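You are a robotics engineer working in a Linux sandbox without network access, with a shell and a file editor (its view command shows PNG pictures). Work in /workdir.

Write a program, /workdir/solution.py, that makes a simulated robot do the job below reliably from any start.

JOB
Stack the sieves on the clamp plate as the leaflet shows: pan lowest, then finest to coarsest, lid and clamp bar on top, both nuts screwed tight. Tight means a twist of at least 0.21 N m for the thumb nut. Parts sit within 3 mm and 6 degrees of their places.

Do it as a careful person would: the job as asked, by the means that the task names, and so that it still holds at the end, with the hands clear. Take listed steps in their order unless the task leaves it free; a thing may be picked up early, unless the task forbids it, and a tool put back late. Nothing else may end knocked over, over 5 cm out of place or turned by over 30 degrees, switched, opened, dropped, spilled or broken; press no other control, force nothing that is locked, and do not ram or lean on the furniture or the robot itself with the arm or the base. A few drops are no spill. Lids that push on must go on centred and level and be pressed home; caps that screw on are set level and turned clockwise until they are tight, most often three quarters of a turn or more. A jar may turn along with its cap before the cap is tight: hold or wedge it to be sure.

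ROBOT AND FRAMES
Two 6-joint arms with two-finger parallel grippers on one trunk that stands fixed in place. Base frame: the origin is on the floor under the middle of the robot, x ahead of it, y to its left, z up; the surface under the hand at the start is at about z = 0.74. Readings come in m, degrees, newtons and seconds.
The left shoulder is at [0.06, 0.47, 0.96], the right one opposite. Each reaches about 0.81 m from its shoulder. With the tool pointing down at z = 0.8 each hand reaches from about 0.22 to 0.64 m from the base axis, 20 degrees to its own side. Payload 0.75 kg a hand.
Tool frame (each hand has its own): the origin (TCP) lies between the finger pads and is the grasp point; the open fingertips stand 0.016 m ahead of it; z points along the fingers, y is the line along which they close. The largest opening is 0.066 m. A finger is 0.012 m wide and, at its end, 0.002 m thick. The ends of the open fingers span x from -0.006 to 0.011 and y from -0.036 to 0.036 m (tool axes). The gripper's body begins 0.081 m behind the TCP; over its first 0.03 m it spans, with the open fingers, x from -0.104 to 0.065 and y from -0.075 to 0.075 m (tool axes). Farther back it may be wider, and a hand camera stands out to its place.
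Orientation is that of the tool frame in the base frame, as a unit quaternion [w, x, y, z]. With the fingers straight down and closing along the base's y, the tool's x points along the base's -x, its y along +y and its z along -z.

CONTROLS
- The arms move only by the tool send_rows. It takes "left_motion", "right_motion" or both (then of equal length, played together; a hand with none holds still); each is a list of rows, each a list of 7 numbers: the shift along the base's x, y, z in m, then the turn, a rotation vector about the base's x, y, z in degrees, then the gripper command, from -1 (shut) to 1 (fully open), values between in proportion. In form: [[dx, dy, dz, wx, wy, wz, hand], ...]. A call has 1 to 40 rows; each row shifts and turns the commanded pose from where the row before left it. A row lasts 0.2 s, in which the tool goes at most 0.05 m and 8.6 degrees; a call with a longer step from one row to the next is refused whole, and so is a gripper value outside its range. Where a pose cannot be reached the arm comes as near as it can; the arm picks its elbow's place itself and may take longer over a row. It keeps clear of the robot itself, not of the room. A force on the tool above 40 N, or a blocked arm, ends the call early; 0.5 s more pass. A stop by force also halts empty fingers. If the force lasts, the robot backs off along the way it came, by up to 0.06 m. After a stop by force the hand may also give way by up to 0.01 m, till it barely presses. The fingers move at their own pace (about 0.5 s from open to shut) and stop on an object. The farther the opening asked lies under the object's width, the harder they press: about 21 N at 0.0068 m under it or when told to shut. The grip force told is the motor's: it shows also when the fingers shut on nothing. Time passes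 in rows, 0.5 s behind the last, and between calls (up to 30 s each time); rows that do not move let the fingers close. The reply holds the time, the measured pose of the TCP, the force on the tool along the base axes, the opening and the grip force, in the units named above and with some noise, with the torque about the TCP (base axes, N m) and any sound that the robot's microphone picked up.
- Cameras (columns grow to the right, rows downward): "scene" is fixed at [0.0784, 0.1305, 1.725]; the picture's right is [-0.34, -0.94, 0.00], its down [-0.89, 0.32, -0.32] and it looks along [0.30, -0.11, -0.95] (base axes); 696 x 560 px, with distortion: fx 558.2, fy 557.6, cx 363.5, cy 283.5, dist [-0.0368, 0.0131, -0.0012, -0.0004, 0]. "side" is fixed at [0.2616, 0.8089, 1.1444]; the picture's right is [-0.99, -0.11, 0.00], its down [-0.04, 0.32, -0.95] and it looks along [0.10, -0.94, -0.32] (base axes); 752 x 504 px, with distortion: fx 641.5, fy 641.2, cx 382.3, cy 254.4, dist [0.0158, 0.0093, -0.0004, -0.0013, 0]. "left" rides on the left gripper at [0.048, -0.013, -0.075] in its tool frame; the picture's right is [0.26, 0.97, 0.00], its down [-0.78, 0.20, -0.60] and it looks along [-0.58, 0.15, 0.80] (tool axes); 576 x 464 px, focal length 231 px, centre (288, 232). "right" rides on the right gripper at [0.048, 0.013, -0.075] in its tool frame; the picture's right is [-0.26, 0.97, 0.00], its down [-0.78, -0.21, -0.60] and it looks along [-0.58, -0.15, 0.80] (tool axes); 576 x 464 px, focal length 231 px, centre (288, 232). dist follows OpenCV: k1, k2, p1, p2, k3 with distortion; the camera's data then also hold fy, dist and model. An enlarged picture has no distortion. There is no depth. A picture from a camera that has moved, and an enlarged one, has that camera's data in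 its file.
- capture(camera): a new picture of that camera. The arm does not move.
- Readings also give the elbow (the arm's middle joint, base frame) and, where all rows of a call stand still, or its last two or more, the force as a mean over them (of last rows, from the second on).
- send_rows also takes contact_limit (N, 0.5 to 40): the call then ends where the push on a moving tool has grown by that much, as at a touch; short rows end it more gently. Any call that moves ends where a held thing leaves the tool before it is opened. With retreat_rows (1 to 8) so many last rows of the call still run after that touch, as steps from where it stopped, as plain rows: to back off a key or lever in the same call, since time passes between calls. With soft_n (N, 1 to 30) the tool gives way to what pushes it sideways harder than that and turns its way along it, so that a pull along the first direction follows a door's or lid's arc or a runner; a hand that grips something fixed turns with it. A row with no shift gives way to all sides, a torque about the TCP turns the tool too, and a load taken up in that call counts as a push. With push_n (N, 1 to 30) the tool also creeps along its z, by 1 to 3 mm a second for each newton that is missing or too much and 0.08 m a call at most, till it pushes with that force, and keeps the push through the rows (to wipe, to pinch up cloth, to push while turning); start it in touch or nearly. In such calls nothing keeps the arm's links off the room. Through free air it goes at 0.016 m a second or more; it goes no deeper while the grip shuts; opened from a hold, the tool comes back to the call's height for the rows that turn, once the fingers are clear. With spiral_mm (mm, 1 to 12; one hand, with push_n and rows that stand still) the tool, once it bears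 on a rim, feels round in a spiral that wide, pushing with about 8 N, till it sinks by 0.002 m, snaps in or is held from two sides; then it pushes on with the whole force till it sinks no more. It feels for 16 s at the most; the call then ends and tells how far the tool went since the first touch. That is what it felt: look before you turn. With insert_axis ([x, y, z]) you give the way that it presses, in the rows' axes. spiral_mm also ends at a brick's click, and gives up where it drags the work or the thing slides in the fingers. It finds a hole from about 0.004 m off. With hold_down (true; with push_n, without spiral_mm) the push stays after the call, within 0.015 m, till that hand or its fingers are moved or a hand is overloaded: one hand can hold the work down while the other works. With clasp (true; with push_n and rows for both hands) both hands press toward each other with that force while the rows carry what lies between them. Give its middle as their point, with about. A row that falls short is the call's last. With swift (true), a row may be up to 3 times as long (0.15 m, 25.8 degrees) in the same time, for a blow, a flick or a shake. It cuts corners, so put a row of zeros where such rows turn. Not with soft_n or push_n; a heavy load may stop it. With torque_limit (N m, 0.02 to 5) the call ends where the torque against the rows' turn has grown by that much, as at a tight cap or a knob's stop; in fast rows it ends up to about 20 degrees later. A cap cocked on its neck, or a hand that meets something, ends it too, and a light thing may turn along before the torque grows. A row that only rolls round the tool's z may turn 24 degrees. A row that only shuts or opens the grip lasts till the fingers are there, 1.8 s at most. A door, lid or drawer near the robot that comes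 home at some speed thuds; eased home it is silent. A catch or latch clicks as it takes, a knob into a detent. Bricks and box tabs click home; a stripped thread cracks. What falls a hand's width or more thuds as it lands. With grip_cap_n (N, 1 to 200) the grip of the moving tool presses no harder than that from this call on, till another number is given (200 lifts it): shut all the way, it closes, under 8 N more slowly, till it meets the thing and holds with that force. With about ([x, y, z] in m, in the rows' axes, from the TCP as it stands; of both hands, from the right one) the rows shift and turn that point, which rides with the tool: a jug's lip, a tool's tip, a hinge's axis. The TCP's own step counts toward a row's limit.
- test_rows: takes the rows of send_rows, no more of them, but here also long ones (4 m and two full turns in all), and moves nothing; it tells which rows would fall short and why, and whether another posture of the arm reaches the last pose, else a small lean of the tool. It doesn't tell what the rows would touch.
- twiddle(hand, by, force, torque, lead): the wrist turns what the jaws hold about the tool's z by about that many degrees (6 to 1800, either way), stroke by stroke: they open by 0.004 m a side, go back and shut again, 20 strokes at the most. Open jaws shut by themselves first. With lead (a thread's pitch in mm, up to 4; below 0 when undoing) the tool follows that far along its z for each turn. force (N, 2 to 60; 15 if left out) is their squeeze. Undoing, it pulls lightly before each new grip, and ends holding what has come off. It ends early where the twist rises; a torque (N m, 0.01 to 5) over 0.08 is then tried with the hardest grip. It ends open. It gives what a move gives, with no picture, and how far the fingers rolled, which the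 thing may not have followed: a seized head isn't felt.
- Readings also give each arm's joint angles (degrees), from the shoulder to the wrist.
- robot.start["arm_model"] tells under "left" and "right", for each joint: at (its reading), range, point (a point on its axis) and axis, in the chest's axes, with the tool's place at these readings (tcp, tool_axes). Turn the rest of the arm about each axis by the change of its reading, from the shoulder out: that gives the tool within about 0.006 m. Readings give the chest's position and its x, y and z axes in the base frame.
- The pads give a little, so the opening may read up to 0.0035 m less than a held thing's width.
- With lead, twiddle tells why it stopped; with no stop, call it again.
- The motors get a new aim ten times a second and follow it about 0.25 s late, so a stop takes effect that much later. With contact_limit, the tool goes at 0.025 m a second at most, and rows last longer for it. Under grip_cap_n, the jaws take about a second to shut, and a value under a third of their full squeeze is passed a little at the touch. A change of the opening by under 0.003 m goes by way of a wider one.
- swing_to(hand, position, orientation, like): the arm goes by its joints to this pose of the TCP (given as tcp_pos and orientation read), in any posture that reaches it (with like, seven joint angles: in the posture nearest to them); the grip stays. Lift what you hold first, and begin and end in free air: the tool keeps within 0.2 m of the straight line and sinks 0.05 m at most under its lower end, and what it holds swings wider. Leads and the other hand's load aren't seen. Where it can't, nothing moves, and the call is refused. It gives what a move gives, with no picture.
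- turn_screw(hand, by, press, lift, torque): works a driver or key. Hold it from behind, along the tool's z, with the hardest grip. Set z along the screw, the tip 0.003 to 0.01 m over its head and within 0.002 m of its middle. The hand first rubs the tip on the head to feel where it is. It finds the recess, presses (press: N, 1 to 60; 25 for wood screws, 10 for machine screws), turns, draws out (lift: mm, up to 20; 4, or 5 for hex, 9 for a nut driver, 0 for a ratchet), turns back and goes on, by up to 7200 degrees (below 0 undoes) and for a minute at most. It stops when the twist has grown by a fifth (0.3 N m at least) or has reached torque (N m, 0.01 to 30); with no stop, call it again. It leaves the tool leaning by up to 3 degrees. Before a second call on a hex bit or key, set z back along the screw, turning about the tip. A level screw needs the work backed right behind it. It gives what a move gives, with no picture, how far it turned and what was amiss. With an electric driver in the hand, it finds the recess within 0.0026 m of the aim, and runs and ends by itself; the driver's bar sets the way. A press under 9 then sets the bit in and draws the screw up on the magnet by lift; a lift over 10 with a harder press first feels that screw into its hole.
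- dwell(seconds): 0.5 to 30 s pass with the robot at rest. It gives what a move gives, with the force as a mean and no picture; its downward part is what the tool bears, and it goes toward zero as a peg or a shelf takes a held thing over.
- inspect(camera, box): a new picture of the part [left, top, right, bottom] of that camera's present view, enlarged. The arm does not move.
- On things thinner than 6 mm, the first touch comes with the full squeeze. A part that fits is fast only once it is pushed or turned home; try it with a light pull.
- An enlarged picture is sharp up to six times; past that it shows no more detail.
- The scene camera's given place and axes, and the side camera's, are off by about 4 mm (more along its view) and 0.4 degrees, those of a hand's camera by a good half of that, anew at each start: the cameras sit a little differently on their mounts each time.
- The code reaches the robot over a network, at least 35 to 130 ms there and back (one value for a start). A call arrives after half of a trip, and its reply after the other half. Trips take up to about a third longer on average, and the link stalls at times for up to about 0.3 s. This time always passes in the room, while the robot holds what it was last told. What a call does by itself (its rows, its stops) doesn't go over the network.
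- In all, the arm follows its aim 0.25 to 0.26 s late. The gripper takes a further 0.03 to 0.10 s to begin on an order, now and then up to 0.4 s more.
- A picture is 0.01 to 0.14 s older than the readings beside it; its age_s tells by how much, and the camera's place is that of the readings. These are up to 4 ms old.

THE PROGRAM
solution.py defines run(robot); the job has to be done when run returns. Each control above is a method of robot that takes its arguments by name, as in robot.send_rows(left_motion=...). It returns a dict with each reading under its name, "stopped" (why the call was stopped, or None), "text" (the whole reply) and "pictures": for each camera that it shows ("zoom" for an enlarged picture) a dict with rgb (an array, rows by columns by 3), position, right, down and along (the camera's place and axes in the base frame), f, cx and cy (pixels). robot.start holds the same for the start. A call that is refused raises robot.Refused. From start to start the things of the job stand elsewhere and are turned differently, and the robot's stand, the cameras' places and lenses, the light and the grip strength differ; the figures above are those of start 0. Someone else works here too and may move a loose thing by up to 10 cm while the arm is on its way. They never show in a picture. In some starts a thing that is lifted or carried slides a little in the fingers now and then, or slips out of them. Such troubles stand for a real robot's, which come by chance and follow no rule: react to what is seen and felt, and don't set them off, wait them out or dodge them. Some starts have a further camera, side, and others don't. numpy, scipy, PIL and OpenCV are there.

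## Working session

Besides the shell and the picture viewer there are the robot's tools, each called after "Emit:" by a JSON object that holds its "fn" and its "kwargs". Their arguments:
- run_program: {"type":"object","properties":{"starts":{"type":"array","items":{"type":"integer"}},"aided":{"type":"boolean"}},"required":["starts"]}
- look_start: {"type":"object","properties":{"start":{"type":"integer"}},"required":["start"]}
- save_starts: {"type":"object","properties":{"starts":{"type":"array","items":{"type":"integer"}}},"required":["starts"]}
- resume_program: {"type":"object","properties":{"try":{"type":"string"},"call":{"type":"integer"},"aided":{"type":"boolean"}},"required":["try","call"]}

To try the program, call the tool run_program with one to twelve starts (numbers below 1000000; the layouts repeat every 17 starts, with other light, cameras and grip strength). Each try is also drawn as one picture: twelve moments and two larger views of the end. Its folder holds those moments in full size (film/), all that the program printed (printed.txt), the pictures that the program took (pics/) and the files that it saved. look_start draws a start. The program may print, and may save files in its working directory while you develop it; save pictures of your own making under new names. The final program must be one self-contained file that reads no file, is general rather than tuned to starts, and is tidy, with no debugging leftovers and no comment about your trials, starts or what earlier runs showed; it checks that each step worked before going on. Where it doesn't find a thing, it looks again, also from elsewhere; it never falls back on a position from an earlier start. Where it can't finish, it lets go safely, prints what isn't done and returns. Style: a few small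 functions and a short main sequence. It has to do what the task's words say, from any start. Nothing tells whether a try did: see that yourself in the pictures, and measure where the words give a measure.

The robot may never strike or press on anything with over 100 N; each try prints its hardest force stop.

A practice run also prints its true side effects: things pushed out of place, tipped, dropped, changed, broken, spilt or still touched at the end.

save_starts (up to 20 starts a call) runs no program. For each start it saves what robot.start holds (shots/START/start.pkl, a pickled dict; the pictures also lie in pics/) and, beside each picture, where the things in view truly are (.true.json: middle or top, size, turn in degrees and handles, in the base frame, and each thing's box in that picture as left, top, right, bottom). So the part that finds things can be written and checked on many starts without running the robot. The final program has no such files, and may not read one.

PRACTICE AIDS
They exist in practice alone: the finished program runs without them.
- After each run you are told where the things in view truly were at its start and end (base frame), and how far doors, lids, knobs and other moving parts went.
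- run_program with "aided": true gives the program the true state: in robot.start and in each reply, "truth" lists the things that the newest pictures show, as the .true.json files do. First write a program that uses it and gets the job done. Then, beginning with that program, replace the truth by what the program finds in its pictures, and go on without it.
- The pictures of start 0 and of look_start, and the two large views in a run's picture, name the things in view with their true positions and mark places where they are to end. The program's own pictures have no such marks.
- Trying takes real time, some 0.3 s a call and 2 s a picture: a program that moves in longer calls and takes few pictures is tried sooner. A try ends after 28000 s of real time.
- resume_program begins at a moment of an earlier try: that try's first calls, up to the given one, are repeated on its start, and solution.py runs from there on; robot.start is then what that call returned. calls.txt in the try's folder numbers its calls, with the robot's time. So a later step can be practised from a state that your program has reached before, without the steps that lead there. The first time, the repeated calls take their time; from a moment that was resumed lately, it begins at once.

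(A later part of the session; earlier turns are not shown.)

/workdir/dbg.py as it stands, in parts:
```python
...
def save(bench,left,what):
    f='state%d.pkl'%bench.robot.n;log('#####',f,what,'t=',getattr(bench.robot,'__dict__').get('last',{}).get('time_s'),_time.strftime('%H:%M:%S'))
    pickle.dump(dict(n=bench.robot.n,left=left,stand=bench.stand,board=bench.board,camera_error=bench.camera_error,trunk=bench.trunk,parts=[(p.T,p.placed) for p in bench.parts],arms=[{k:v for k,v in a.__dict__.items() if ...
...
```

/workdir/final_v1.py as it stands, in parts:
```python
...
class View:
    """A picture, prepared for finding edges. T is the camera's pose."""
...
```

```bash
cd /workdir && cat src/d_arm.py; ls; cat build.sh final.sh; wc -l dbg.py partial.py drop2.py
```

```text
# ---------------------------------------------------------------- the arms

UPPER_ARM, FOREARM, HAND, KINK = 0.30585, 0.3, 0.19974, 0.19595
WIDEST = 0.066
# The joint ranges that are used: clear of the stops, of a straight elbow and of a straight wrist.
LOWEST, HIGHEST = np.array([[-120, -70, 36, -130, 12, -150], [120, 66, 168, 130, 120, 150]]) * DEG
STEADY_ELBOW = 62 * DEG  # With the elbow straighter than this, small moves get erratic.
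# How far the joints' zeros, the shoulder's pose and the hand's pose may be from what the readings assume.
ERROR_SIZES = np.r_[[2.2 * DEG] * 6, [7 * MM] * 3, [0.5 * DEG] * 3, [0.8 * MM] * 3, [0.2 * DEG] * 3]
SAG = spread(0.35, 0.08)
BIAS_LIMIT = np.r_[[0.025] * 3, [4 * DEG] * 3]


def links(q):
    """The frames of an arm's six links from its shoulder; the last one is the tool's."""
    a, b, c, d, e, f = np.moveaxis(q, -1, 0)
    steps = (turn("z", a), turn("y", b + KINK - np.pi / 2), shift(UPPER_ARM) @ turn("y", c - KINK),
             shift(FOREARM) @ turn("x", d), turn("y", e), turn("x", f) @ shift(HAND) @ turn("y", np.pi / 2))
    return list(itertools.accumulate(steps, np.matmul))


def solve(T):
    """The joint angles for tool poses from the shoulder; the elbow is straight where they are too far."""
    wrist = T[..., :3, 3] - HAND * T[..., :3, 2]
    far = norm(wrist, axis=-1)
    bend = np.arccos(np.clip((far ** 2 - UPPER_ARM ** 2 - FOREARM ** 2) / (2 * UPPER_ARM * FOREARM), -1, 1))
    rise = np.arcsin(wrist[..., 2] / far) + np.arctan2(FOREARM * np.sin(bend), UPPER_ARM + FOREARM * np.cos(bend))
    waist = np.arctan2(wrist[..., 1], wrist[..., 0])
    W = turn("y", rise - bend) @ turn("z", -waist) @ T @ turn("y", -np.pi / 2)
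    return np.stack([waist, np.pi / 2 - rise - KINK, bend + KINK, np.arctan2(W[..., 1, 0], -W[..., 2, 0]),
                     np.arccos(np.clip(W[..., 0, 0], -1, 1)), np.arctan2(W[..., 0, 1], W[..., 0, 2])], axis=-1)


def jacobian(q):
    frames = links(q)
    return np.array([lever(frames[-1][:3, 3] - F[:3, 3])[:, 3:] @ F[:3, axis]
                     for F, axis in zip(frames, (2, 1, 1, 0, 1, 2))]).T


def friction(q):
    """About how far each joint trails its command."""
    reach = norm(links(q)[-1][:2, 3])
    return np.array([0.15, max(1.85 * reach - 0.2, 0.4), 0.36, 0.15, 0.15, 0.08]) * DEG


def hand_at(point, heading, lean):
    """The tool with its fingertips at point, pointing down and, by lean, toward heading."""
    return pose(p=point) @ turn("z", heading) @ turn("y", np.pi - lean) @ pose(p=-TIPS)


class Arm:
    """An arm that is moved by true poses: it learns how its readings err and how its joints trail."""

    def __init__(self, robot, name):
        self.robot, self.name, self.side = robot, name, 1 if name == "left" else -1
        start = robot.start
        self.shoulder = pose(p=np.add(start["chest position"], start["arm_model"][name]["point"][1]))
        self.errors, self.error_cov, self.sightings = np.zeros(18), np.diag(ERROR_SIZES ** 2), []
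        self.sag, self.bias = np.zeros(6), np.zeros(6)
        self.opening, self.part, self.hold = WIDEST, None, None
        self.parking = hand_at(self.shoulder[:3, 3] + (0.2, 0.06 * self.side, 0.07), 0, 0)
        self.note(start)
        self.command, self.target = links(self.q)[-1], self.q
        self.lens = View(start["pictures"][name])
        self.mount = self.given_mount = inv(self.shoulder @ self.command) @ self.lens.T

    def note(self, reply):
        R = Rotation.from_quat(np.roll(reply[self.name + "_orientation"], -1)).as_matrix()
        self.q = solve(inv(self.shoulder) @ pose(R, reply[self.name + "_tcp_pos"]))
        self.width, self.reply = reply[self.name + "_width"], reply

    def ends(self):
        return moved(self.shoulder, self.errors[6:12]), moved(np.eye(4), self.errors[12:] + self.sag)

    def tool(self, q=None):
        """The tool's true pose at these readings, or now."""
        base, tip = self.ends()
        return base @ links((self.q if q is None else q) + self.errors[:6])[-1] @ tip

    def joints(self, T):
        """The readings at which the tool truly is at T."""
        base, tip = self.ends()
        return solve(inv(base) @ T @ inv(tip)) - self.errors[:6]

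    def leeway(self, T):
        """How far the joints are from the ends of their ranges at these poses."""
        q = self.joints(T)
        return np.minimum(np.minimum(q, q + self.errors[:6]) - LOWEST, HIGHEST - q).min(-1)

    def clearance(self, T, things, width, loaded=False):
        """The gap between the things and the hand at each pose; loaded: with what it holds."""
        camera = np.array([55, -15 * self.side, -85, 14])
        balls = np.vstack([*both_fingers(FINGER_BALLS, width), np.vstack([HAND_BALLS, camera]) * MM])
        if loaded and self.part:
            load = bulk(self.part.shape)
            balls = np.vstack([balls, np.c_[apply(self.hold, load[:, :3]), load[:, 3]]])
        points = balls[:, :3] @ np.swapaxes(T[..., :3, :3], -1, -2) + T[..., None, :3, 3]
        return (distance(points, things) - balls[:, 3]).min(-1)

    def error_effect(self, q):
        """How the errors move the hand's camera, as a step in its own frame."""
        T = self.tool(q)
        J = np.hstack([jacobian(q + self.errors[:6]), lever(T[:3, 3] - self.shoulder[:3, 3]),
                       np.kron(np.eye(2), T[:3, :3])])
        return into_camera(T @ self.mount, T[:3, 3]) @ J

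    def learn(self, found):
        """Takes in a fit of the fixed things. What the errors don't explain is kept as the present sag."""
        self.sag, noise = np.zeros(6), inv(found.info + inv(spread(50, 20)))
        self.sightings.append((self.q, found.T, noise))
        for _ in range(3):
            info, pull = np.diag(ERROR_SIZES ** -2.0), -self.errors / ERROR_SIZES ** 2
            for q, T, noise in self.sightings:
                J, miss = self.error_effect(q), step_to(np.eye(4), inv(T @ self.tool(q) @ self.mount))
                weight = inv(noise + J[:, 12:] @ SAG @ J[:, 12:].T)
                trust = 1 / (1 + miss @ weight @ miss / 30) if len(self.sightings) > 6 else 1
                info, pull = info + trust * J.T @ weight @ J, pull + trust * J.T @ weight @ miss
            self.error_cov = inv(info)
            self.errors = self.errors + self.error_cov @ pull
        self.sag = SAG @ J[:, 12:].T @ weight @ miss

    def picture(self, box=None):
        """What the hand's camera shows, or that part of it, with the fingers blocked out."""
        view = photograph(self.robot, self.name, box)
        self.q = solve(inv(self.shoulder) @ view.T @ inv(self.given_mount))
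        view.T = self.tool() @ self.mount
        for piece in FINGER_CORNERS:
            for corners in view.pixels(apply(inv(self.mount), both_fingers(piece, self.width))):
                cv2.fillConvexPoly(view.blocked, cv2.convexHull(corners.astype(np.int32)), 1)
        return view

    def close_up(self, shape, T):
        """A picture of a part at T; that of a nut is enlarged."""
        self.lens.T = self.tool() @ self.mount
        return self.picture(self.lens.box(apply(T, (0, 0, 0.01)), 0.03) if shape is NUT else None)

    def send(self, commands, **options):
        """Sends commanded poses as rows, more of them where a step is too long."""
        rows = []
        for T in commands:
            step, self.command = step_to(self.command, T), T
            count = int(max(norm(step[:3]) / 0.048, norm(step[3:]) / (8.4 * DEG))) + 1
            rows += [np.r_[step[:3] / count, step[3:] / count / DEG, 2 * self.opening / WIDEST - 1].tolist()] * count
        for first in range(0, len(rows), 40):
            self.note(self.robot.send_rows(**{self.name + "_motion": rows[first:first + 40]}, **options))
            if self.reply["stopped"] or "out of reach" in self.reply["text"]:
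                self.halt(self.reply["stopped"] or f"the {self.name} arm fell short")

    def halt(self, why):
        """After a stop or a row that fell short, the robot goes on from where the tool is."""
        log("HALT", why, self.reply[self.name + "_joint angles"], self.reply[self.name + "_contact_force"])  #DBG
        self.command, self.target, self.bias = links(self.q)[-1], self.q, np.r_[3 * MM * UP, 0, 0, 0]
        raise Trouble(why)

    def follow(self, path, free=True, **options):
        """Goes along true poses. A joint is led by its friction while it moves, and then left to stick.

        Moves through free air teach the rest of the arm's lag.
        """
        targets, start = self.joints(np.asarray(path)), np.r_[self.q[:3], self.target[3:]]
        aims, last, sense, self.target = [], start, np.zeros(6), targets[-1]
        for q in targets:
            going = np.abs(q - last) > 0.035 * DEG
            sense, last = np.where(going, np.sign(q - last), sense), np.where(going, q, last)
            aims.append(q + sense * friction(q))
        far = np.abs(targets[-1] - start).max()
        aims += aims[-1:] * (3 if far > 8 * DEG else 1) + [targets[-1]]
        self.send([moved(T, self.bias) for T in links(np.array(aims))[-1]], **options)
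        miss = step_to(links(self.q)[-1], links(targets[-1])[-1])
        trace(self, start, targets[-1])  #DBG
        if norm(miss[:3]) > 0.025 or norm(miss[3:]) > 8 * DEG:
            self.halt(f"the {self.name} arm fell short")
        if free:
            gain = np.clip(max(far / (8 * DEG), norm(miss[:3]) / 0.008), 0.25, 0.9)
            self.bias = np.clip(self.bias + gain * miss, -BIAS_LIMIT, BIAS_LIMIT)

    def move(self, T, pace=0.5, **options):
        self.follow(line(self.tool(), T, pace), **options)

    def nudge(self, point, spot, **options):
        """Brings a point of the tool to a spot close by. The wrist's joints keep their aim."""
        T = self.tool()
        J = lever(T[:3, :3] @ point) @ jacobian(self.q)
        q = np.r_[self.q[:3] + np.linalg.solve(J[:3, :3], spot - apply(T, point)), self.target[3:]]
        self.follow([self.tool(q)], **options)

    def trim(self, T, within, point=TIPS):
        """From close by, moves on until that point of the tool is where it would be at T."""
        bias = self.bias
        for _ in range(8):
            off = apply(self.tool(), point) - apply(T, point)
            if norm(off[:2]) < within and abs(off[2]) < within + 0.6 * MM:
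                break
            if norm((self.bias - bias)[:3]) > 0.012:
                self.bias = bias
                raise Trouble(f"something is in the {self.name} hand's way")
            self.nudge(point, apply(T, point))

    def settle(self, T, within, point=TIPS):
        self.move(T)
        self.trim(T, within, point)

    def grip(self, opening, force=200):
        self.opening = opening
        self.send([self.command] * 2, grip_cap_n=force)
a1.py
a10.py
a11.py
a12.py
a13.py
a14.py
a15.py
a2.py
a3.py
a3h.py
a4.py
a5.py
a6.py
a7.py
a8.py
a9.py
b1.py
b2.py
b3.py
b4.py
b5.py
b6.py
build.sh
bundle.py
c1.py
c2.py
c3.py
d1.py
d2.py
d3.py
d4.py
d5.py
d6.py
dbg.py
drop.py
drop2.py
dump.py
dv.py
e1.py
e2.py
e3.py
ed.py
fin.py
fin2.py
final.sh
final_v1.py
lg.sh
mont.py
nuts.sh
off.py
partial.py
picks.py
pics
runs
s1.py
s2.py
s3.py
s4.py
s5.py
s6.py
seaterr.py
sh.sh
shots
solution.py
src
src_v1
src_v2
src_v3
src_v4
src_v5
src_v6
st.py
st.sh
start0
t1.py
t2.py
t3.py
t4.py
t5.py
t6.py
t7.py
t8.py
t9.py
v
#!/bin/bash
# build.sh [extra files]: join the sources into solution.py
cd /workdir; python3 - "$@" <<'P'
import glob,sys
fs=sorted(glob.glob('src/[a-y]_*.py'))+sys.argv[1:]
open('solution.py','w').write('\n\n'.join(open(f).read().rstrip('\n')+'\n' for f in fs))
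compile(open('solution.py').read(),'solution.py','exec')
P
#!/bin/bash
cd /workdir; ./build.sh; sed -i '/#DBG$/d' solution.py; python3 -c "import solution"; wc -l solution.py; awk 'length>120{print FNR": "length}' solution.py
  75 dbg.py
   1 partial.py
  29 drop2.py
 105 total
```

```bash
cd /workdir && cat src/a_geom.py src/c_vision.py dbg.py
```

```text
"""Stacks pan, sieves, lid and clamp bar on the clamp plate and screws both thumb nuts tight.

The scene camera finds the parts. The hand cameras fit edge models of the parts, the plate and
the fingers, which tells where the hands and what they hold truly are. Poses are 4x4 matrices.
"""
import contextlib
import itertools
from dataclasses import dataclass, field

import cv2
import numpy as np
from numpy.linalg import inv, norm
from scipy.optimize import linear_sum_assignment
from scipy.spatial.transform import Rotation

MM, DEG = 0.001, np.pi / 180
UP = np.array([0.0, 0.0, 1.0])


class Trouble(Exception):
    """A step didn't work."""


def best(options):
    """The option whose first entry, its merit, is the highest."""
    return max(options, key=lambda option: option[0])


# ---------------------------------------------------------------- poses

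def pose(R=np.eye(3), p=(0, 0, 0)):
    T = np.eye(4)
    T[:3, :3], T[:3, 3] = R, p
    return T


def shift(x=0.0, y=0.0, z=0.0):
    return pose(p=(x, y, z))


def turn(axis, angle):
    i, j = {"x": (1, 2), "y": (2, 0), "z": (0, 1)}[axis]
    T = np.tile(np.eye(4), np.shape(angle) + (1, 1))
    T[..., i, i] = T[..., j, j] = np.cos(angle)
    T[..., j, i], T[..., i, j] = np.sin(angle), -np.sin(angle)
    return T


def apply(T, points):
    return np.asarray(points) @ T[:3, :3].T + T[:3, 3]


def moved(T, step):
    """T shifted by step[:3] and turned about its own origin by step[3:], in the outer axes."""
    return pose(Rotation.from_rotvec(step[3:]).as_matrix() @ T[:3, :3], T[:3, 3] + step[:3])


def step_to(A, B):
    return np.r_[B[:3, 3] - A[:3, 3], Rotation.from_matrix(B[:3, :3] @ A[:3, :3].T).as_rotvec()]


def lever(arm):
    """Turns a small step of a body about one point into its step about that point plus arm."""
    J = np.eye(6)
    J[:3, 3:] = np.cross(np.eye(3), arm).T
    return J


def spread(place, angle):
    """Covariance of a step, from standard deviations in millimetres and degrees."""
    return np.diag(np.r_[np.ones(3) * place * MM, np.ones(3) * angle * DEG] ** 2)


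def tilt(T):
    return np.arccos(np.clip(T[2, 2], -1, 1))


def bearing(v):
    return np.arctan2(v[1], v[0])


def level(T, z):
    return shift(*T[:2, 3], z) @ turn("z", bearing(T[:, 0]))


def line(A, B, pace=1.0):
    """Poses, one a row, on the straight way from A to B."""
    step = step_to(A, B)
    count = int(max(norm(step[:3]) / 0.02, norm(step[3:]) / (5 * DEG)) / pace) + 1
    share = np.linspace(0, 1, count + 1)[1:, None]
    path = np.tile(A, (count, 1, 1))
    path[:, :3, :3] = Rotation.from_rotvec(share * step[3:]).as_matrix() @ A[:3, :3]
    path[:, :3, 3] += share * step[:3]
    return path
# ---------------------------------------------------------------- fitting shapes to pictures

class View:
    """A picture, prepared for finding edges. T is the camera's pose."""

    def __init__(self, picture):
        self.f, self.centre = picture["f"], np.array([picture["cx"], picture["cy"]]) - 0.5
        axes = np.c_[picture["right"], picture["down"], picture["along"]]
        self.T = pose(Rotation.from_matrix(axes).as_matrix(), picture["position"])
        self.rgb = np.ascontiguousarray(picture["rgb"])
        if picture.get("dist") is not None:
            (cx, cy), f = self.centre, self.f
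            given, wanted = (np.array([[f, 0, cx], [0, fy, cy], [0, 0, 1]]) for fy in (picture["fy"], f))
            self.rgb = cv2.undistort(self.rgb, given, np.array(picture["dist"], float), None, wanted)
        self.size = np.array(self.rgb.shape[1::-1])
        self.blocked = np.zeros(self.rgb.shape[:2], np.uint8)
        tone = cv2.GaussianBlur(self.rgb.astype(np.float32), (0, 0), 0.6)
        light = cv2.GaussianBlur(tone.mean(2), (0, 0), 6)[..., None] + 30
        self.slope = [cv2.Scharr(tone, -1, *d, scale=1 / 32) / light for d in ((1, 0), (0, 1))]
        self.maps = {}

    def pixels(self, points):
        """Where points given in the camera's frame show."""
        return points[..., :2] / np.maximum(points[..., 2:], 1e-3) * self.f + self.centre

    def ray(self, pixel):
        return np.r_[(pixel - self.centre) / self.f, 1]

    def box(self, point, radius):
        """The part of the picture, of the picture's own shape, that holds a ball about this point."""
        point = apply(inv(self.T), point)
        half = self.size / 2 * np.clip(2 * radius * self.f / point[2] / self.size[1], 1 / 6, 1)
        middle = np.clip(self.pixels(point), half, self.size - half)
        return np.r_[middle - half, middle + half].round().astype(int).tolist()

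    def shows(self, points, margin=3):
        px = self.pixels(points)
        inside = (points[:, 2] > 0.015) & (px > margin).all(1) & (px < self.size - 1 - margin).all(1)
        u, v = np.clip(px, 0, self.size - 1).astype(int).T
        return inside & (self.blocked[v, u] == 0)

    def strength(self, gx, gy, nx, ny):
        """Contrast across an edge with this normal, less the contrast along it."""
        across, along = norm(gx * nx + gy * ny, axis=-1), norm(gx * ny - gy * nx, axis=-1)
        return np.maximum(across - 1.2 * along, 0)

    def edge_map(self, reach):
        """For 12 directions, how good an edge lies within about reach pixels of each pixel."""
        if not self.maps:
            raw = np.array([self.strength(*self.slope, float(np.cos(a)), float(np.sin(a)))
                            for a in np.arange(12) * np.pi / 12])
            self.maps[0] = raw ** 2 / (raw ** 2 + 0.06 ** 2)
        if reach not in self.maps:
            disc = cv2.getStructuringElement(cv2.MORPH_ELLIPSE, (reach | 1, reach | 1))
            self.maps[reach] = np.array([cv2.GaussianBlur(cv2.dilate(m, disc), (0, 0), 0.6 * reach)
                                         for m in self.maps[0] * (self.blocked == 0)])
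        return self.maps[reach]


class Edges:
    """The visible edge points of some things, given in a frame whose pose in the camera is T."""

    def __init__(self, view, T, things, screens=(), margin=3, gap=5.0):
        eye, found = inv(T)[:3, 3], []
        for i, (shape, place) in enumerate(things):
            points, tangents, numbers = outline(shape, apply(inv(place), eye), view.f, gap)
            found.append(np.c_[apply(place, points), tangents @ place[:3, :3].T, numbers + 100 * i])
        found = np.vstack(found)
        found = found[view.shows(apply(T, found[:, :3]), margin)]
        for group, grow in ((things, -0.0003), (screens, 0.001)):
            for shape, place in group:
                found = found[~hidden(found[:, :3], eye, shape, place, grow)]
        self.view, self.points, self.tangents, self.numbers = view, found[:, :3], found[:, 3:6], found[:, 6].astype(int)

    def project(self, T):
        """Pixels, unit normals, and the pixels' change with a step about the camera's origin."""
        c = apply(T, self.points)
        px = self.view.pixels(c)
        along = self.view.pixels(c + 1e-4 * self.tangents @ T[:3, :3].T) - px
        normal = np.c_[along[:, 1], -along[:, 0]] / (norm(along, axis=1, keepdims=True) + 1e-12)
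        J = np.zeros((len(c), 2, 3))
        J[:, 0, 0] = J[:, 1, 1] = 1
        J[:, :, 2] = -c[:, :2] / c[:, 2:]
        J *= self.view.f / c[:, 2, None, None]
        return px, normal, np.concatenate([J, np.cross(c[:, None], J)], axis=2)

    def match(self, T, reach):
        """Each point's distance to the picture's nearest good edge, that edge's worth, and Jacobian."""
        px, normal, J = self.project(T)
        steps = np.arange(-2 * reach - 1, 2 * reach + 1.1, 0.5)
        grid = (px[:, None] + steps[:, None] * normal[:, None]).astype(np.float32)
        slopes = [cv2.remap(g, grid, None, cv2.INTER_CUBIC) for g in self.view.slope]
        s = self.view.strength(*slopes, normal[:, 0, None, None], normal[:, 1, None, None])
        left, mid, right = s[:, :-2], s[:, 1:-1], s[:, 2:]
        worth = mid ** 2 / (mid ** 2 + 0.04 ** 2) * (mid >= left) * (mid > right)
        offset = steps[1:-1] + 0.25 * np.clip((right - left) / np.maximum(2 * mid - left - right, 1e-6), -1, 1)
        nearest = np.arange(len(px)), (worth * mid ** 0.3 * np.exp(-0.5 * (offset / reach) ** 2)).argmax(1)
        return offset[nearest], worth[nearest], np.einsum("ni,nij->nj", normal, J)


@dataclass
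class Fit:
    """A fitted pose in the camera, the share found of so many edge points, and what the picture alone says."""
    T: np.ndarray
    score: float = 0.0
    count: int = 0
    info: np.ndarray = None
    pull: np.ndarray = None
    merit: float = -np.inf


def nudged(T, step):
    return moved(T, lever(T[:3, 3]) @ step)


def rough_poses(view, T, cov, things, screens):
    """The most promising poses around T, by random search on ever sharper edge maps."""
    edges = Edges(view, T, things, screens, gap=8.0)
    if len(edges.points) < 8:
        return [T]
    px, normal, J = (a[::len(a) // 300 + 1] for a in edges.project(T))
    bins = np.round(np.arctan2(normal[:, 1], normal[:, 0]) * 12 / np.pi).astype(int) % 12
    root = np.linalg.cholesky(cov)
    J = (J @ root).reshape(-1, 6).astype(np.float32)
    gains, axes = np.linalg.eigh(J.T @ J / len(px))
    gains, rng = np.sqrt(np.maximum(gains, 1e-9)), np.random.default_rng(0)
    tries = np.vstack([np.zeros(6), 1.2 * rng.standard_normal((int(np.clip(gains[-1] * 200, 300, 4000)), 6))])
    for reach in [r for r in (8, 5, 3) if r < gains[-1]] + [2, 1, 1]:
        u, v = np.clip(px + 0.5 + (tries @ J.T).reshape(len(tries), -1, 2), 0, view.size - 1).astype(int).T
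        merit = view.edge_map(reach)[bins[:, None], v, u].mean(0) - 0.003 * (tries ** 2).sum(1)
        tries, kept = tries[np.argsort(-merit)], []
        while len(tries) and len(kept) < 12:
            kept.append(tries[0])
            tries = tries[norm((tries - tries[0]) @ axes * gains, axis=1) > max(reach, 2)]
        jitter = rng.standard_normal((len(kept), 120, 6)) * np.minimum(0.45 * reach / gains, 0.6) @ axes.T
        tries = np.vstack([kept, (np.array(kept)[:, None] + jitter).reshape(-1, 6)])
    return [T] + [nudged(T, root @ k) for k in kept[:4]]


def refine(view, T, guess, cov, things, screens):
    """Robust least squares on the edges, from T, drawn toward guess as far as cov says."""
    for reach in (2.5, 1.5, 1.0):
        edges = Edges(view, T, things, screens)
        if len(edges.points) < 8:
            return Fit(guess)
        _, curve, count = np.unique(edges.numbers, return_inverse=True, return_counts=True)
        for _ in range(3):
            offset, worth, J = edges.match(T, reach)
            weight = worth / (1 + (offset / reach) ** 2) ** 2 / (0.3 + 0.04 * count[curve])
            info, pull, away = J.T * weight @ J, J.T @ (weight * offset), lever(-guess[:3, 3]) @ step_to(guess, T)
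            step = np.linalg.solve(info + inv(cov), pull - inv(cov) @ away)
            T = nudged(T, step)
    score = np.mean(worth * np.exp(-0.5 * offset ** 2))
    return Fit(T, score, len(worth), info, pull - info @ step, score - 0.003 * away @ inv(cov) @ away)


def fit(view, guess, cov, things, screens=()):
    """Fits things, rigid together, near guess. cov is that of a step about the camera's origin."""
    starts = rough_poses(view, guess, cov, things, screens)
    return max((refine(view, T, guess, cov, things, screens) for T in starts), key=lambda f: f.merit)


def into_camera(camera, point):
    """Turns a step about point, in the outer axes, into one about the camera, in its axes."""
    return np.kron(np.eye(2), camera[:3, :3].T) @ lever(camera[:3, 3] - point)


def locate(view, shape, T, doubt, screens=()):
    """Fits a thing near T, as near as doubt says in millimetres and degrees. Gives its score and pose."""
    sizes, screens = spread(*doubt), [(screen, inv(T) @ place) for screen, place in screens]
    sizes[5, 5] *= 1 if shape.lines else 1e-4
    J = into_camera(view.T, apply(T, hull(shape).mean(0))) @ np.kron(np.eye(2), T[:3, :3])
    found = fit(view, inv(view.T) @ T, J @ sizes @ J.T, [(shape, np.eye(4))], screens)
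    show(view, found.T, [(shape, np.eye(4))], screens, f"locate {found.score:.2f} n{found.count} {mmdeg(step_to(T, view.T @ found.T))}{versus(shape, view.T @ found.T)}")  #DBG
    return found.score * min(found.count / 40, 1), view.T @ found.T


def photograph(robot, camera, box=None):
    """What a camera shows, or that part of it enlarged."""
    reply = robot.inspect(camera=camera, box=box) if box else robot.capture(camera=camera)
    return View(reply["pictures"]["zoom" if box else camera])
import time as _time, pickle, os
np.set_printoptions(suppress=True,linewidth=200,precision=2)
_n=[0]
def mmdeg(s): return '[%s]'%' '.join('%.1f'%x for x in np.array(s)/np.r_[[MM]*3,[DEG]*3][:len(s)])
def log(*a):
    with open('log.txt','a') as f: print('%.0f'%_time.process_time(),*a,file=f)
def show(view,T,things,screens,text,s=1.3):
    im=(255*(view.rgb/255)**.7).astype(np.uint8)[:,:,::-1].copy()
    im=cv2.resize(im,None,fx=s,fy=s,interpolation=cv2.INTER_CUBIC)
    if things:
      e=Edges(view,T,things,screens)
      if len(e.points):
        px,n,J=e.project(T); o,w,_=e.match(T,1.0)
        for p,k in zip(px,w*np.exp(-.5*o**2)): cv2.circle(im,tuple(int(round(((x+.5)*s-.5)*8)) for x in p),8,((0,255,0) if k>.4 else (0,0,255)),-1,cv2.LINE_AA,3)
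    if view.T[2,3]<1.4 and abs(view.T[1,3])<.7: im=im[::-1,::-1].copy()
    _n[0]+=1; cv2.putText(im,text,(4,im.shape[0]-8),0,.6,(0,255,255),2); cv2.imwrite('d%03d.jpg'%_n[0],im,[1,80]); log('d%03d'%_n[0],text)
def truth_bench(bench,truth):
    nuts=['left nut','right nut']
    for t in truth:
        n=t['name'];c=np.array(t['centre']);c[2]-=t['size'][2]/2
        if 'board' in n or 'leaf' in n or 'plate' in n: continue
        if 'bar' in n: bench.stand=shift(c[0]+.125,c[1],.768);bench.board=bench.stand@shift(-.03,0,-.018)
        n={'sieve pan':'pan','sieve lid':'lid'}.get(n,n)
        if 'nut' in n: n=nuts.pop()
        [p for p in bench.parts if p.name==n][0].T=shift(*c)
def tb():
    import traceback,sys
    return '>'.join(f.name for f in traceback.extract_tb(sys.exc_info()[2]))
def save(bench,left,what):
    f='state%d.pkl'%bench.robot.n;log('#####',f,what,'t=',getattr(bench.robot,'__dict__').get('last',{}).get('time_s'),_time.strftime('%H:%M:%S'))
    pickle.dump(dict(n=bench.robot.n,left=left,stand=bench.stand,board=bench.board,camera_error=bench.camera_error,trunk=bench.trunk,parts=[(p.T,p.placed) for p in bench.parts],arms=[{k:v for k,v in a.__dict__.items() if k not in('robot','part','lens','reply')} for a in bench.arms]),open(f,'wb'))
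def resumed(robot,b):
    if 'STATE' not in globals(): return b
    d=pickle.loads(STATE);robot.n=d['n']
    for k in ('left','stand','board','camera_error','trunk'): setattr(b,k,d[k])
    for p,(T,x) in zip(b.parts,d['parts']): p.T,p.placed=T,x
    for a,x in zip(b.arms,d['arms']): a.__dict__.update(x)
    return b
def final(bench):
    save(bench,0,'end')
    if bench.stand is not None:
        for c in ('scene','side'):
            try: v=photograph(bench.robot,c);cv2.imwrite('end_%s.jpg'%c,photograph(bench.robot,c,v.box(apply(bench.stand,(0,0,.1)),.13)).rgb[:,:,::-1])
            except bench.robot.Refused: pass
            log('FINAL',c,[(t['name'],t['centre'],t.get('tilt')) for t in _truth.get('now') or [] if 'centre' in t])
class Spy:
    def __init__(s,r): 
        s.r=r;s.n=0;s.start=dict(r.start);s.Refused=r.Refused
        if 'STATE' in globals():
            p=dict(f=231,cx=288,cy=232,right=[1,0,0],down=[0,1,0],along=[0,0,1],position=[0,0,0],rgb=np.zeros((464,576,3),np.uint8))
            s.start.update({'pictures':dict(left=p,right=p),'chest position':[0,0,.96],'arm_model':{k:dict(point=[0,[.06,y,0]]) for k,y in(('left',.47),('right',-.47))}})
    def __getattr__(s,k):
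        def call(**kw):
            s.n+=1;o=getattr(s.r,k)(**kw);s.last=o
            if o.get('pictures'): _truth['now']=o.get('truth')
            x=[l for l in o['text'].split('\n') if not l.startswith(('left_','right_','time_s','chest','left joints allow','right joints allow'))]
            if x and k not in('capture','inspect'): log('TEXT',s.n,x)
            return o
        return call
def trace(a,q0,qt):
    f=lambda x:' '.join('%.2f'%v for v in x)
    with open('trace.txt','a') as o: print(a.name[0],f(qt/DEG),'|',f((qt-q0)/DEG),'|',f((a.q-qt)/DEG),'|',f(step_to(links(qt)[-1],links(a.q)[-1])[:3]/MM),'|',f(a.bias/np.repeat((MM,DEG),3)),file=o)
_truth={}
def versus(shape,T):
    h={id(SIEVE):.032,id(PAN):.032,id(LID):.028,id(BAR):.008,id(NUT):.017}.get(id(shape))
    if not h or not _truth.get('now'): return ''
    c=apply(T,(0,0,h/2));t=min(_truth['now'],key=lambda t:norm(c-t['centre']) if 'centre' in t else 9)
    return ' ERR %s %s tilt %.1f/%s'%(t['name'][:6],mmdeg(c-t['centre']),tilt(T)/DEG,t.get('tilt'))
def stalled(arm,bench):
    if not _truth.get('now'): return
    v=arm.picture();locate(v,arm.part.shape,arm.tool()@arm.hold,(2,3))
    log('stalled',[(t['name'],t['centre'],t['tilt']) for t in _truth['now'] if 'centre' in t and norm(np.array(t['centre'][:2])-bench.stand[:2,3])<.08],bench.stand[:3,3].round(4).tolist())
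    for c in ('side',):
        try: v=photograph(bench.robot,c);cv2.imwrite('stall%d.jpg'%_n[0],photograph(bench.robot,c,v.box((arm.tool()@arm.hold)[:3,3],.1)).rgb[:,:,::-1])
        except bench.robot.Refused: pass
```

```bash
cd /workdir && cat off.py seaterr.py fin2.py drop2.py lg.sh; ls runs/047_start216/pics | head -8; cat runs/047_start216/pics/$(ls runs/047_start216/pics | grep zoom.json | head -1)
```

```text
from dv import *
import sys,time
g=lib();exec(open('dbg.py').read(),g);globals().update(g)
g['log']=print
class Fake:
    def __init__(s,n): s.start=pickle.load(open(f'shots/{n}/start.pkl','rb'))
def fake_bench(n):
    b=Bench(Fake(n));truth_bench(b,truth(n));return b
def state_bench(f,n=0):
    b=Bench(Fake(n));d=pickle.load(open(f,'rb'))
    for k in ('stand','board','camera_error','trunk'): setattr(b,k,d[k])
    for p,(T,x) in zip(b.parts,d['parts']): p.T,p.placed=T,x
    for a,x in zip(b.arms,d['arms']): a.__dict__.update(x)
    return b
import sys,re,glob,pickle,numpy as np
np.set_printoptions(precision=1,suppress=True)
for d in sorted(sum([glob.glob(f'runs/{a}*') for a in sys.argv[1:]],[])):
    L=open(d+'/log.txt').read().split('\n')
    st=pickle.load(open(sorted(glob.glob(d+'/state*.pkl'),key=lambda f:int(re.findall(r'state(\d+)',f)[0]))[1],'rb'))['stand'][:3,3]*1000
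    true=np.array([487+50*round((st[0]-487)/50),5+50*round((st[1]-5)/50),768]);off=st-true
    print(d,off);name=''
    vec=lambda s:np.array(list(map(float,s.split())))
    for i,l in enumerate(L):
        if ' == ' in l: name=l.split('== ')[1]
        if ' above ' in l:
            j=i-1;c=np.zeros(3);sc=[]
            while 'ERR' not in L[j] and j>i-8:
                m=re.search(r'sight ([\d.]+) \[(.*?)\]',L[j])
                if m: c+=vec(m[2])[:3];sc.append(m[1])
                j-=1
            m=re.search(r'ERR.*?\[(.*?)\]',L[j]); n=0
            while ' down ' in L[i+1+n]: n+=1
            if m: e=vec(m[1])-off;print('  %-32s before %-18s after %-18s %s downs %d %s'%(name,e,e+c,sc,n,'STALL' if 'stalled' in L[i+2+n] else ''))
import sys,glob,re,numpy as np
np.set_printoptions(precision=1,suppress=True)
for d in sorted(sum([glob.glob(f'runs/{a}*') for a in sys.argv[1:]],[])):
    L=open(d+'/log.txt').read().split('\n')
    F=[l for l in L if 'FINAL' in l];e=''
    if F:
        T=eval(F[-1][F[-1].index('['):]);pl=np.mean([c for n,c,t in T if 'nut' in n],0);e=[(np.array(c)-pl)[:2]*1000 for n,c,t in T if 'lid' in n][0]
    print(d[-3:],' '.join('(%s %s)'%tuple(re.search(r'\[(.*?)\]',l)[1].split()[:2]) for l in L if re.match(r'\d+ left \[',l))[:120],'FINAL lid',e)
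DROP=0.25
_dropped=set()
def drop_test(arm,bench,target):
    if arm.part.name in _dropped: return
    _dropped.add(arm.part.name)
    rng=np.random.default_rng(int(abs(bench.stand[0,3])*1e9)+len(_dropped))
    if rng.random()>{BAR:1,LID:.5}.get(arm.part.shape,DROP): return
    park(bench,but=arm)
    if arm.part.shape is BAR:
        legs=route(arm,bench,arm.tool(),target,0.014)
        if not legs: return
        path=np.concatenate(legs)
        if len(path)<6: return
        k=rng.integers(len(path)//2,len(path)*3//4+1)
        arm.follow(path[:k-2]); log('DROPPING',arm.part.name,k,len(path),(arm.tool()@arm.hold)[:3,3].round(3).tolist())
        arm.opening=arm.width+0.004
        try: arm.follow(path[k-2:k])
        finally: arm.grip(0)
    else:
        go(arm,bench,shift(rng.uniform(-.009,.003),rng.uniform(-.002,.002),rng.uniform(0,.015))@target)
        log('DROPPING',arm.part.name,(arm.tool()@arm.hold)[:3,3].round(3).tolist())
        arm.grip(arm.width+0.005); arm.move(shift(z=.015)@arm.tool()); arm.grip(0)
    bench.picture()
    log('LANDED',[(t['name'],np.round(np.array(t['centre'])-bench.stand[:3,3],3).tolist(),t.get('tilt')) for t in _truth.get('now') or [] if 'centre' in t and (arm.part.name in t['name'] or 'nut' in arm.part.name and 'nut' in t['name'])])
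    raise Trouble('test drop')
def tighten(*a): pass
def put_on(bench, part):
    if not part.placed and part.shape is not NUT:
        place(bench, part)
#!/bin/bash
# lg.sh runprefix : short story of each try
for d in runs/$1*; do echo "--- $d"; grep '#####\|TROUBLE\| left \[\|HALT\|relay\| == ' $d/log.txt | sed 's/^[0-9]* //; s/##### state/\n#/; s/.pkl//; s/putting on the //' | cut -c1-170 | tr '\n' ' ' | sed 's/ #/\n#/g'; echo; done
000_left.json
000_left.png
000_right.json
000_right.png
000_scene.json
000_scene.png
000_side.json
000_side.png
{"position": [0.0516, -0.1839, 2.1319], "right": [0.0769, -0.997, 0.0], "down": [-0.9588, -0.0739, -0.2742], "along": [0.2733, 0.0211, -0.9617], "f": 2773.9, "cx": 362.7, "cy": 502.7, "age_s": 0.061}
```

```bash
cd /workdir && python3 fin2.py 03 04 2>/dev/null | tail -70; for s in 216 227 225; do ls runs/047_start$s/pics | grep png | tr '\n' ' ' | sed 's/.png//g' | cut -c1-3000; echo; done
```

```text
rt0  FINAL lid 
rt0  FINAL lid 
rt0  FINAL lid 
t21 (0.4 -0.2) (-0.4 0.5) (-0.4 -0.2) (-1.3 -0.5) (-1.9 -0.8) (0.4 -1.2) (0.7 -0.5) FINAL lid 
t29 (0.4 -0.4) (0.5 0.6) (1.1 0.3) (-0.1 0.7) FINAL lid 
t21 (1.0 -0.5) (-1.7 -1.1) (-1.5 -0.7) (0.9 -1.1) (0.4 0.5) (0.5 -0.5) (1.5 0.5) FINAL lid 
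000_left 000_right 000_scene 000_side 004_scene 005_zoom 006_scene 007_zoom 008_zoom 009_zoom 010_zoom 011_zoom 012_zoom 013_zoom 014_zoom 016_zoom 017_zoom 018_left 022_left 026_left 030_left 034_left 037_left 039_left 043_left 047_left 051_left 054_left 055_right 061_right 064_right 067_right 070_right 072_right 075_right 078_right 081_right 084_right 086_right 090_scene 091_zoom 095_right 097_right 111_right 117_right 118_right 132_right 137_scene 138_zoom 141_right 143_right 150_right 155_right 156_right 166_right 170_scene 171_zoom 173_right 175_right 184_right 188_right 189_right 205_right 210_scene 211_zoom 214_right 216_right 230_right 235_right 236_right 245_right 250_scene 251_zoom 254_right 256_right 270_right 274_right 275_right 289_right 293_scene 294_zoom 297_left 299_left 306_left 325_right 327_right 332_right 337_right 338_right 347_right 351_scene 352_zoom 355_left 357_left 368_left 388_right 391_scene 392_zoom 393_scene 394_zoom 395_zoom 396_zoom 397_zoom 400_right 402_right 413_right 418_right 419_right 434_right 437_scene 438_zoom 441_right 445_right 447_right 454_right 458_right 484_right 487_scene 488_zoom 490_zoom 492_zoom 498_zoom 502_right 503_zoom 512_zoom 515_right 517_right 519_zoom 521_zoom 535_zoom 548_zoom 562_zoom 576_zoom 589_zoom 603_zoom 617_zoom 625_scene 626_zoom 628_zoom 630_zoom 635_zoom 639_right 641_right 643_zoom 651_zoom 653_right 655_right 658_zoom 660_zoom 674_zoom 688_zoom 701_zoom 715_zoom 729_zoom 733_scene 734_zoom 737_right 740_right 742_zoom 748_zoom 753_zoom 758_zoom 763_zoom 768_zoom 774_zoom 779_zoom 784_zoom 789_zoom 793_scene 794_zoom 797_right 799_right 801_zoom 807_zoom 812_zoom 817_zoom 822_zoom 827_zoom 833_zoom 838_zoom 843_zoom 848_zoom 853_zoom 858_zoom 862_scene 863_zoom 866_right 868_right 870_zoom 876_zoom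 881_zoom 886_zoom 891_zoom 895_scene 896_zoom 

000_left 000_right 000_scene 000_side 004_scene 005_zoom 006_scene 007_zoom 008_zoom 009_zoom 010_zoom 011_zoom 012_zoom 013_zoom 015_zoom 016_zoom 017_zoom 018_left 022_left 025_left 028_left 032_left 035_left 038_left 041_left 044_left 047_left 051_left 052_right 059_right 063_right 066_right 069_right 073_right 076_right 078_right 081_right 083_right 087_right 091_scene 092_zoom 096_right 098_right 1001_right 1003_right 1005_zoom 1011_zoom 1016_zoom 1021_zoom 1025_scene 1026_zoom 105_right 109_right 110_right 126_right 131_scene 132_zoom 135_right 138_right 145_right 150_right 151_right 166_right 171_scene 172_zoom 174_right 176_right 184_right 188_right 189_right 202_right 207_scene 208_zoom 210_left 212_left 218_left 223_left 224_left 256_left 257_left 273_left 274_left 308_scene 309_zoom 310_scene 311_zoom 312_zoom 313_zoom 314_zoom 315_zoom 317_zoom 318_zoom 321_right 323_right 328_right 333_right 334_right 347_right 352_scene 353_zoom 356_right 358_right 363_right 367_right 368_right 383_right 387_scene 388_zoom 391_left 393_left 399_left 403_left 404_left 421_left 425_scene 426_zoom 429_left 431_left 439_left 443_left 444_left 453_left 456_scene 457_zoom 460_right 464_right 466_right 471_right 475_right 509_right 513_scene 514_zoom 517_zoom 519_zoom 526_zoom 530_right 533_right 536_zoom 549_zoom 554_left 556_left 558_zoom 564_zoom 578_zoom 592_zoom 605_zoom 619_zoom 632_zoom 646_zoom 660_zoom 673_zoom 687_zoom 700_zoom 709_scene 710_zoom 712_zoom 714_zoom 720_zoom 724_right 725_zoom 744_zoom 746_right 748_right 751_zoom 755_zoom 770_zoom 785_zoom 798_zoom 812_zoom 825_zoom 839_zoom 852_zoom 856_scene 857_zoom 860_right 863_right 866_zoom 874_zoom 879_zoom 884_zoom 892_zoom 897_zoom 903_zoom 908_zoom 913_zoom 918_zoom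 923_zoom 927_scene 928_zoom 931_left 933_left 936_zoom 942_zoom 947_zoom 952_zoom 957_zoom 962_zoom 967_zoom 973_zoom 978_zoom 983_zoom 988_zoom 993_zoom 997_scene 998_zoom 

000_left 000_right 000_scene 000_side 004_scene 005_zoom 006_scene 007_zoom 008_zoom 009_zoom 010_zoom 011_zoom 012_zoom 013_zoom 014_zoom 016_zoom 017_zoom 018_left 022_left 025_left 029_left 033_left 036_left 039_left 042_left 045_left 048_left 051_left 052_right 059_right 063_right 067_right 070_right 073_right 076_right 080_right 084_right 087_right 089_right 093_scene 094_zoom 098_left 1004_zoom 1007_scene 1008_zoom 1009_scene 100_left 1010_zoom 1011_scene 1012_zoom 1013_zoom 1014_zoom 1015_left 1016_left 1017_zoom 1019_zoom 1021_scene 1022_zoom 1023_scene 1024_zoom 1025_scene 1026_zoom 1027_zoom 1028_zoom 1029_left 1030_left 1031_zoom 1032_zoom 1034_zoom 1037_scene 1038_zoom 1039_scene 1040_zoom 1041_scene 1042_zoom 1043_zoom 1044_zoom 1045_left 1046_left 1047_zoom 1050_zoom 1052_zoom 1056_scene 1057_zoom 1058_scene 1059_zoom 1060_scene 1061_zoom 1062_zoom 1063_zoom 1064_left 1065_left 1066_zoom 1067_zoom 1068_zoom 1071_left 1072_zoom 1073_zoom 1074_zoom 1077_zoom 1080_scene 1081_zoom 1082_scene 1083_zoom 1084_scene 1085_zoom 1086_zoom 1087_zoom 1090_zoom 1094_scene 1095_zoom 1096_scene 1097_zoom 1098_scene 1099_zoom 1100_zoom 1101_zoom 1102_scene 1103_zoom 111_left 116_left 117_left 130_left 135_scene 136_zoom 139_right 142_right 147_right 152_right 153_right 177_right 181_scene 182_zoom 186_right 188_right 194_right 215_right 217_right 224_right 229_right 230_right 245_right 249_scene 250_zoom 252_left 254_left 261_left 276_left 278_left 288_left 295_scene 296_zoom 297_scene 298_zoom 299_zoom 300_zoom 301_zoom 302_zoom 304_zoom 305_zoom 306_zoom 309_right 311_right 318_right 322_right 323_right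 334_right 339_scene 340_zoom 343_right 345_right 354_right 359_right 360_right 370_right 374_scene 375_zoom 378_left 380_left 389_left 393_left 394_left 410_left 414_scene 415_zoom 418_left 420_left 430_left 442_scene 443_zoom 444_scene 445_zoom 446_zoom 447_zoom 448_zoom 451_left 453_left 460_left 464_left 465_left 475_left 478_scene 479_zoom 482_left 486_left 488_left 494_left 498_left 520_left 523_scene 524_zoom 527_zoom 529_zoom 535_zoom 539_left 540_zoom 559_zoom 562_left 565_left 567_zoom 571_zoom 585_zoom 598_zoom 612_zoom 626_zoom 639_zoom 653_zoom 667_zoom 675_scene 676_zoom 679_zoom 681_zoom 686_zoom 692_scene 693_zoom 694_scene 695_zoom 697_zoom 699_zoom 704_zoom 708_right 711_right 714_zoom 738_zoom 741_scene 742_zoom 743_scene 744_zoom 745_scene 748_right 750_right 752_zoom 754_zoom 767_zoom 782_zoom 801_zoom 817_zoom 834_zoom 854_zoom 871_zoom 891_zoom 911_zoom 928_zoom 947_zoom 962_scene 963_zoom 964_scene 965_zoom 966_zoom 967_zoom 970_zoom 972_zoom 982_zoom 985_left 989_left 992_zoom 
```

```bash
cd /workdir && cat dv.py; cat > g1.py <<'EOF'
"""lid offset against the rods, from the scene zooms of a run"""
import sys,glob,os,json,numpy as np
from PIL import Image
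import importlib.util
spec=importlib.util.spec_from_file_location('S','final_v1.py');S=importlib.util.module_from_spec(spec);sys.modules['S']=S;spec.loader.exec_module(S)
globals().update({k:v for k,v in S.__dict__.items() if not k.startswith('__')})
def load(f):
    d=json.load(open(f[:-4]+'.json'));d['rgb']=np.array(Image.open(f).convert('RGB'));return View(d)
if __name__=='__main__':
  for run in sys.argv[1:]:
    fs=sorted(glob.glob(f'runs/{run}/pics/*.png'),key=lambda f:int(os.path.basename(f).split('_')[0]))
    z=[b for a,b in zip(fs,fs[1:]) if 'scene' in a and 'zoom' in b]
    print(run,[os.path.basename(f)[:-9] for f in z])
EOF
python3 g1.py 047_start216 047_start227
P=runs/047_start216/pics; Q=runs/047_start227/pics; python3 - <<EOF
from PIL import Image, ImageDraw
fs=["$P/%s_zoom.png"%n for n in (438,488,626,896)]+["$Q/%s_zoom.png"%n for n in (457,514,710,1026)]
im=Image.new('RGB',(1600,1000))
for i,f in enumerate(fs):
    p=Image.open(f).convert('RGB');w,h=p.size;p=p.crop((w//2-200,h//2-300,w//2+200,h//2+200));ImageDraw.Draw(p).text((4,60),f,fill=(255,255,0));im.paste(p,(400*(i%4),500*(i//4)))
im.save('/tmp/m1.png')
EOF
```

```text
import numpy as np, json, cv2, pickle, glob
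np.set_printoptions(suppress=True,linewidth=200,precision=4)
def load(f):
    p=json.load(open(f[:-4]+'.json')); p={k:(np.array(v) if isinstance(v,list) else v) for k,v in p.items()}
    p['rgb']=cv2.imread(f)[:,:,::-1].copy(); return p
def ray(p,u,v): return p['along']+p['right']*(u-p['cx'])/p['f']+p['down']*(v-p['cy'])/p['f']
def hit(p,u,v,val,ax=2):
    d=ray(p,u,v); return p['position']+d*(val-p['position'][ax])/d[ax]
def plot(series,title='',w=300,h=240,dots=False):
    im=np.full((h,w,3),255,np.uint8); X=np.concatenate([s[0] for s in series]);Y=np.concatenate([s[1] for s in series])
    x0,x1,y0,y1=X.min(),X.max()+1e-9,Y.min(),Y.max()+1e-9
    f=lambda x,y:np.c_[10+(np.array(x)-x0)/(x1-x0)*(w-20),h-16-(np.array(y)-y0)/(y1-y0)*(h-34)].round().astype(np.int32)
    cols=[(200,0,0),(0,150,0),(0,0,220),(0,150,200),(200,0,200),(0,0,0)]
    if y0<0<y1: cv2.polylines(im,[f([x0,x1],[0,0])],False,(200,200,200))
    for i,(x,y) in enumerate(series):
        if not dots: cv2.polylines(im,[f(x,y)],False,cols[i%6],1,cv2.LINE_AA)
        for p in f(x,y): cv2.circle(im,tuple(map(int,p)),1,cols[i%6],-1)
    cv2.putText(im,f'{title} y[{y0:.2f},{y1:.2f}]',(4,12),0,.42,(0,0,0),1); cv2.putText(im,f'x[{x0:.2f},{x1:.2f}]',(4,h-3),0,.42,(0,0,0),1)
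    return im
def grid(ims,cols):
    ims=list(ims)
    while len(ims)%cols: ims.append(ims[0]*0)
    return np.vstack([np.hstack(ims[i:i+cols]) for i in range(0,len(ims),cols)])
def lib(*names):
    g={'__name__':'dv'}
    for f in sorted(glob.glob('/workdir/src/[a-y]_*.py')):
        if not names or f.split('/')[-1][0] in names: exec(compile(open(f).read(),f,'exec'),g)
    return g
def overlay(g,view,T,things,screens=(),im=None,s=2,col=None):
    if im is None:
        im=(255*(view.rgb/255)**.7).astype(np.uint8)[:,:,::-1].copy(); im[view.blocked>0]//=2
        im=cv2.resize(im,None,fx=s,fy=s,interpolation=cv2.INTER_CUBIC)
    e=g['Edges'](view,T,things,screens)
    if len(e.points):
        px,n,J=e.project(T); o,w,_=e.match(T,1.0)
        for p,k in zip(px,w*np.exp(-.5*o**2)): cv2.circle(im,tuple(int(round(((x+.5)*s-.5)*8)) for x in p),8,col or ((0,255,0) if k>.4 else (0,0,255)),-1,cv2.LINE_AA,3)
    return im
def truth(s):
    T={}
    for f in glob.glob(f'/workdir/shots/{s%17}/pics/*.true.json'):
        for t in json.load(open(f))['things']: T[(t['name'],tuple(t['centre']))]=t
    return list(T.values())
047_start216 ['005', '007', '091', '138', '171', '211', '251', '294', '352', '392', '394', '438', '488', '626', '734', '794', '863', '896']
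047_start227 ['005', '007', '092', '132', '172', '208', '309', '311', '353', '388', '426', '457', '514', '710', '857', '928', '998', '1026']
```

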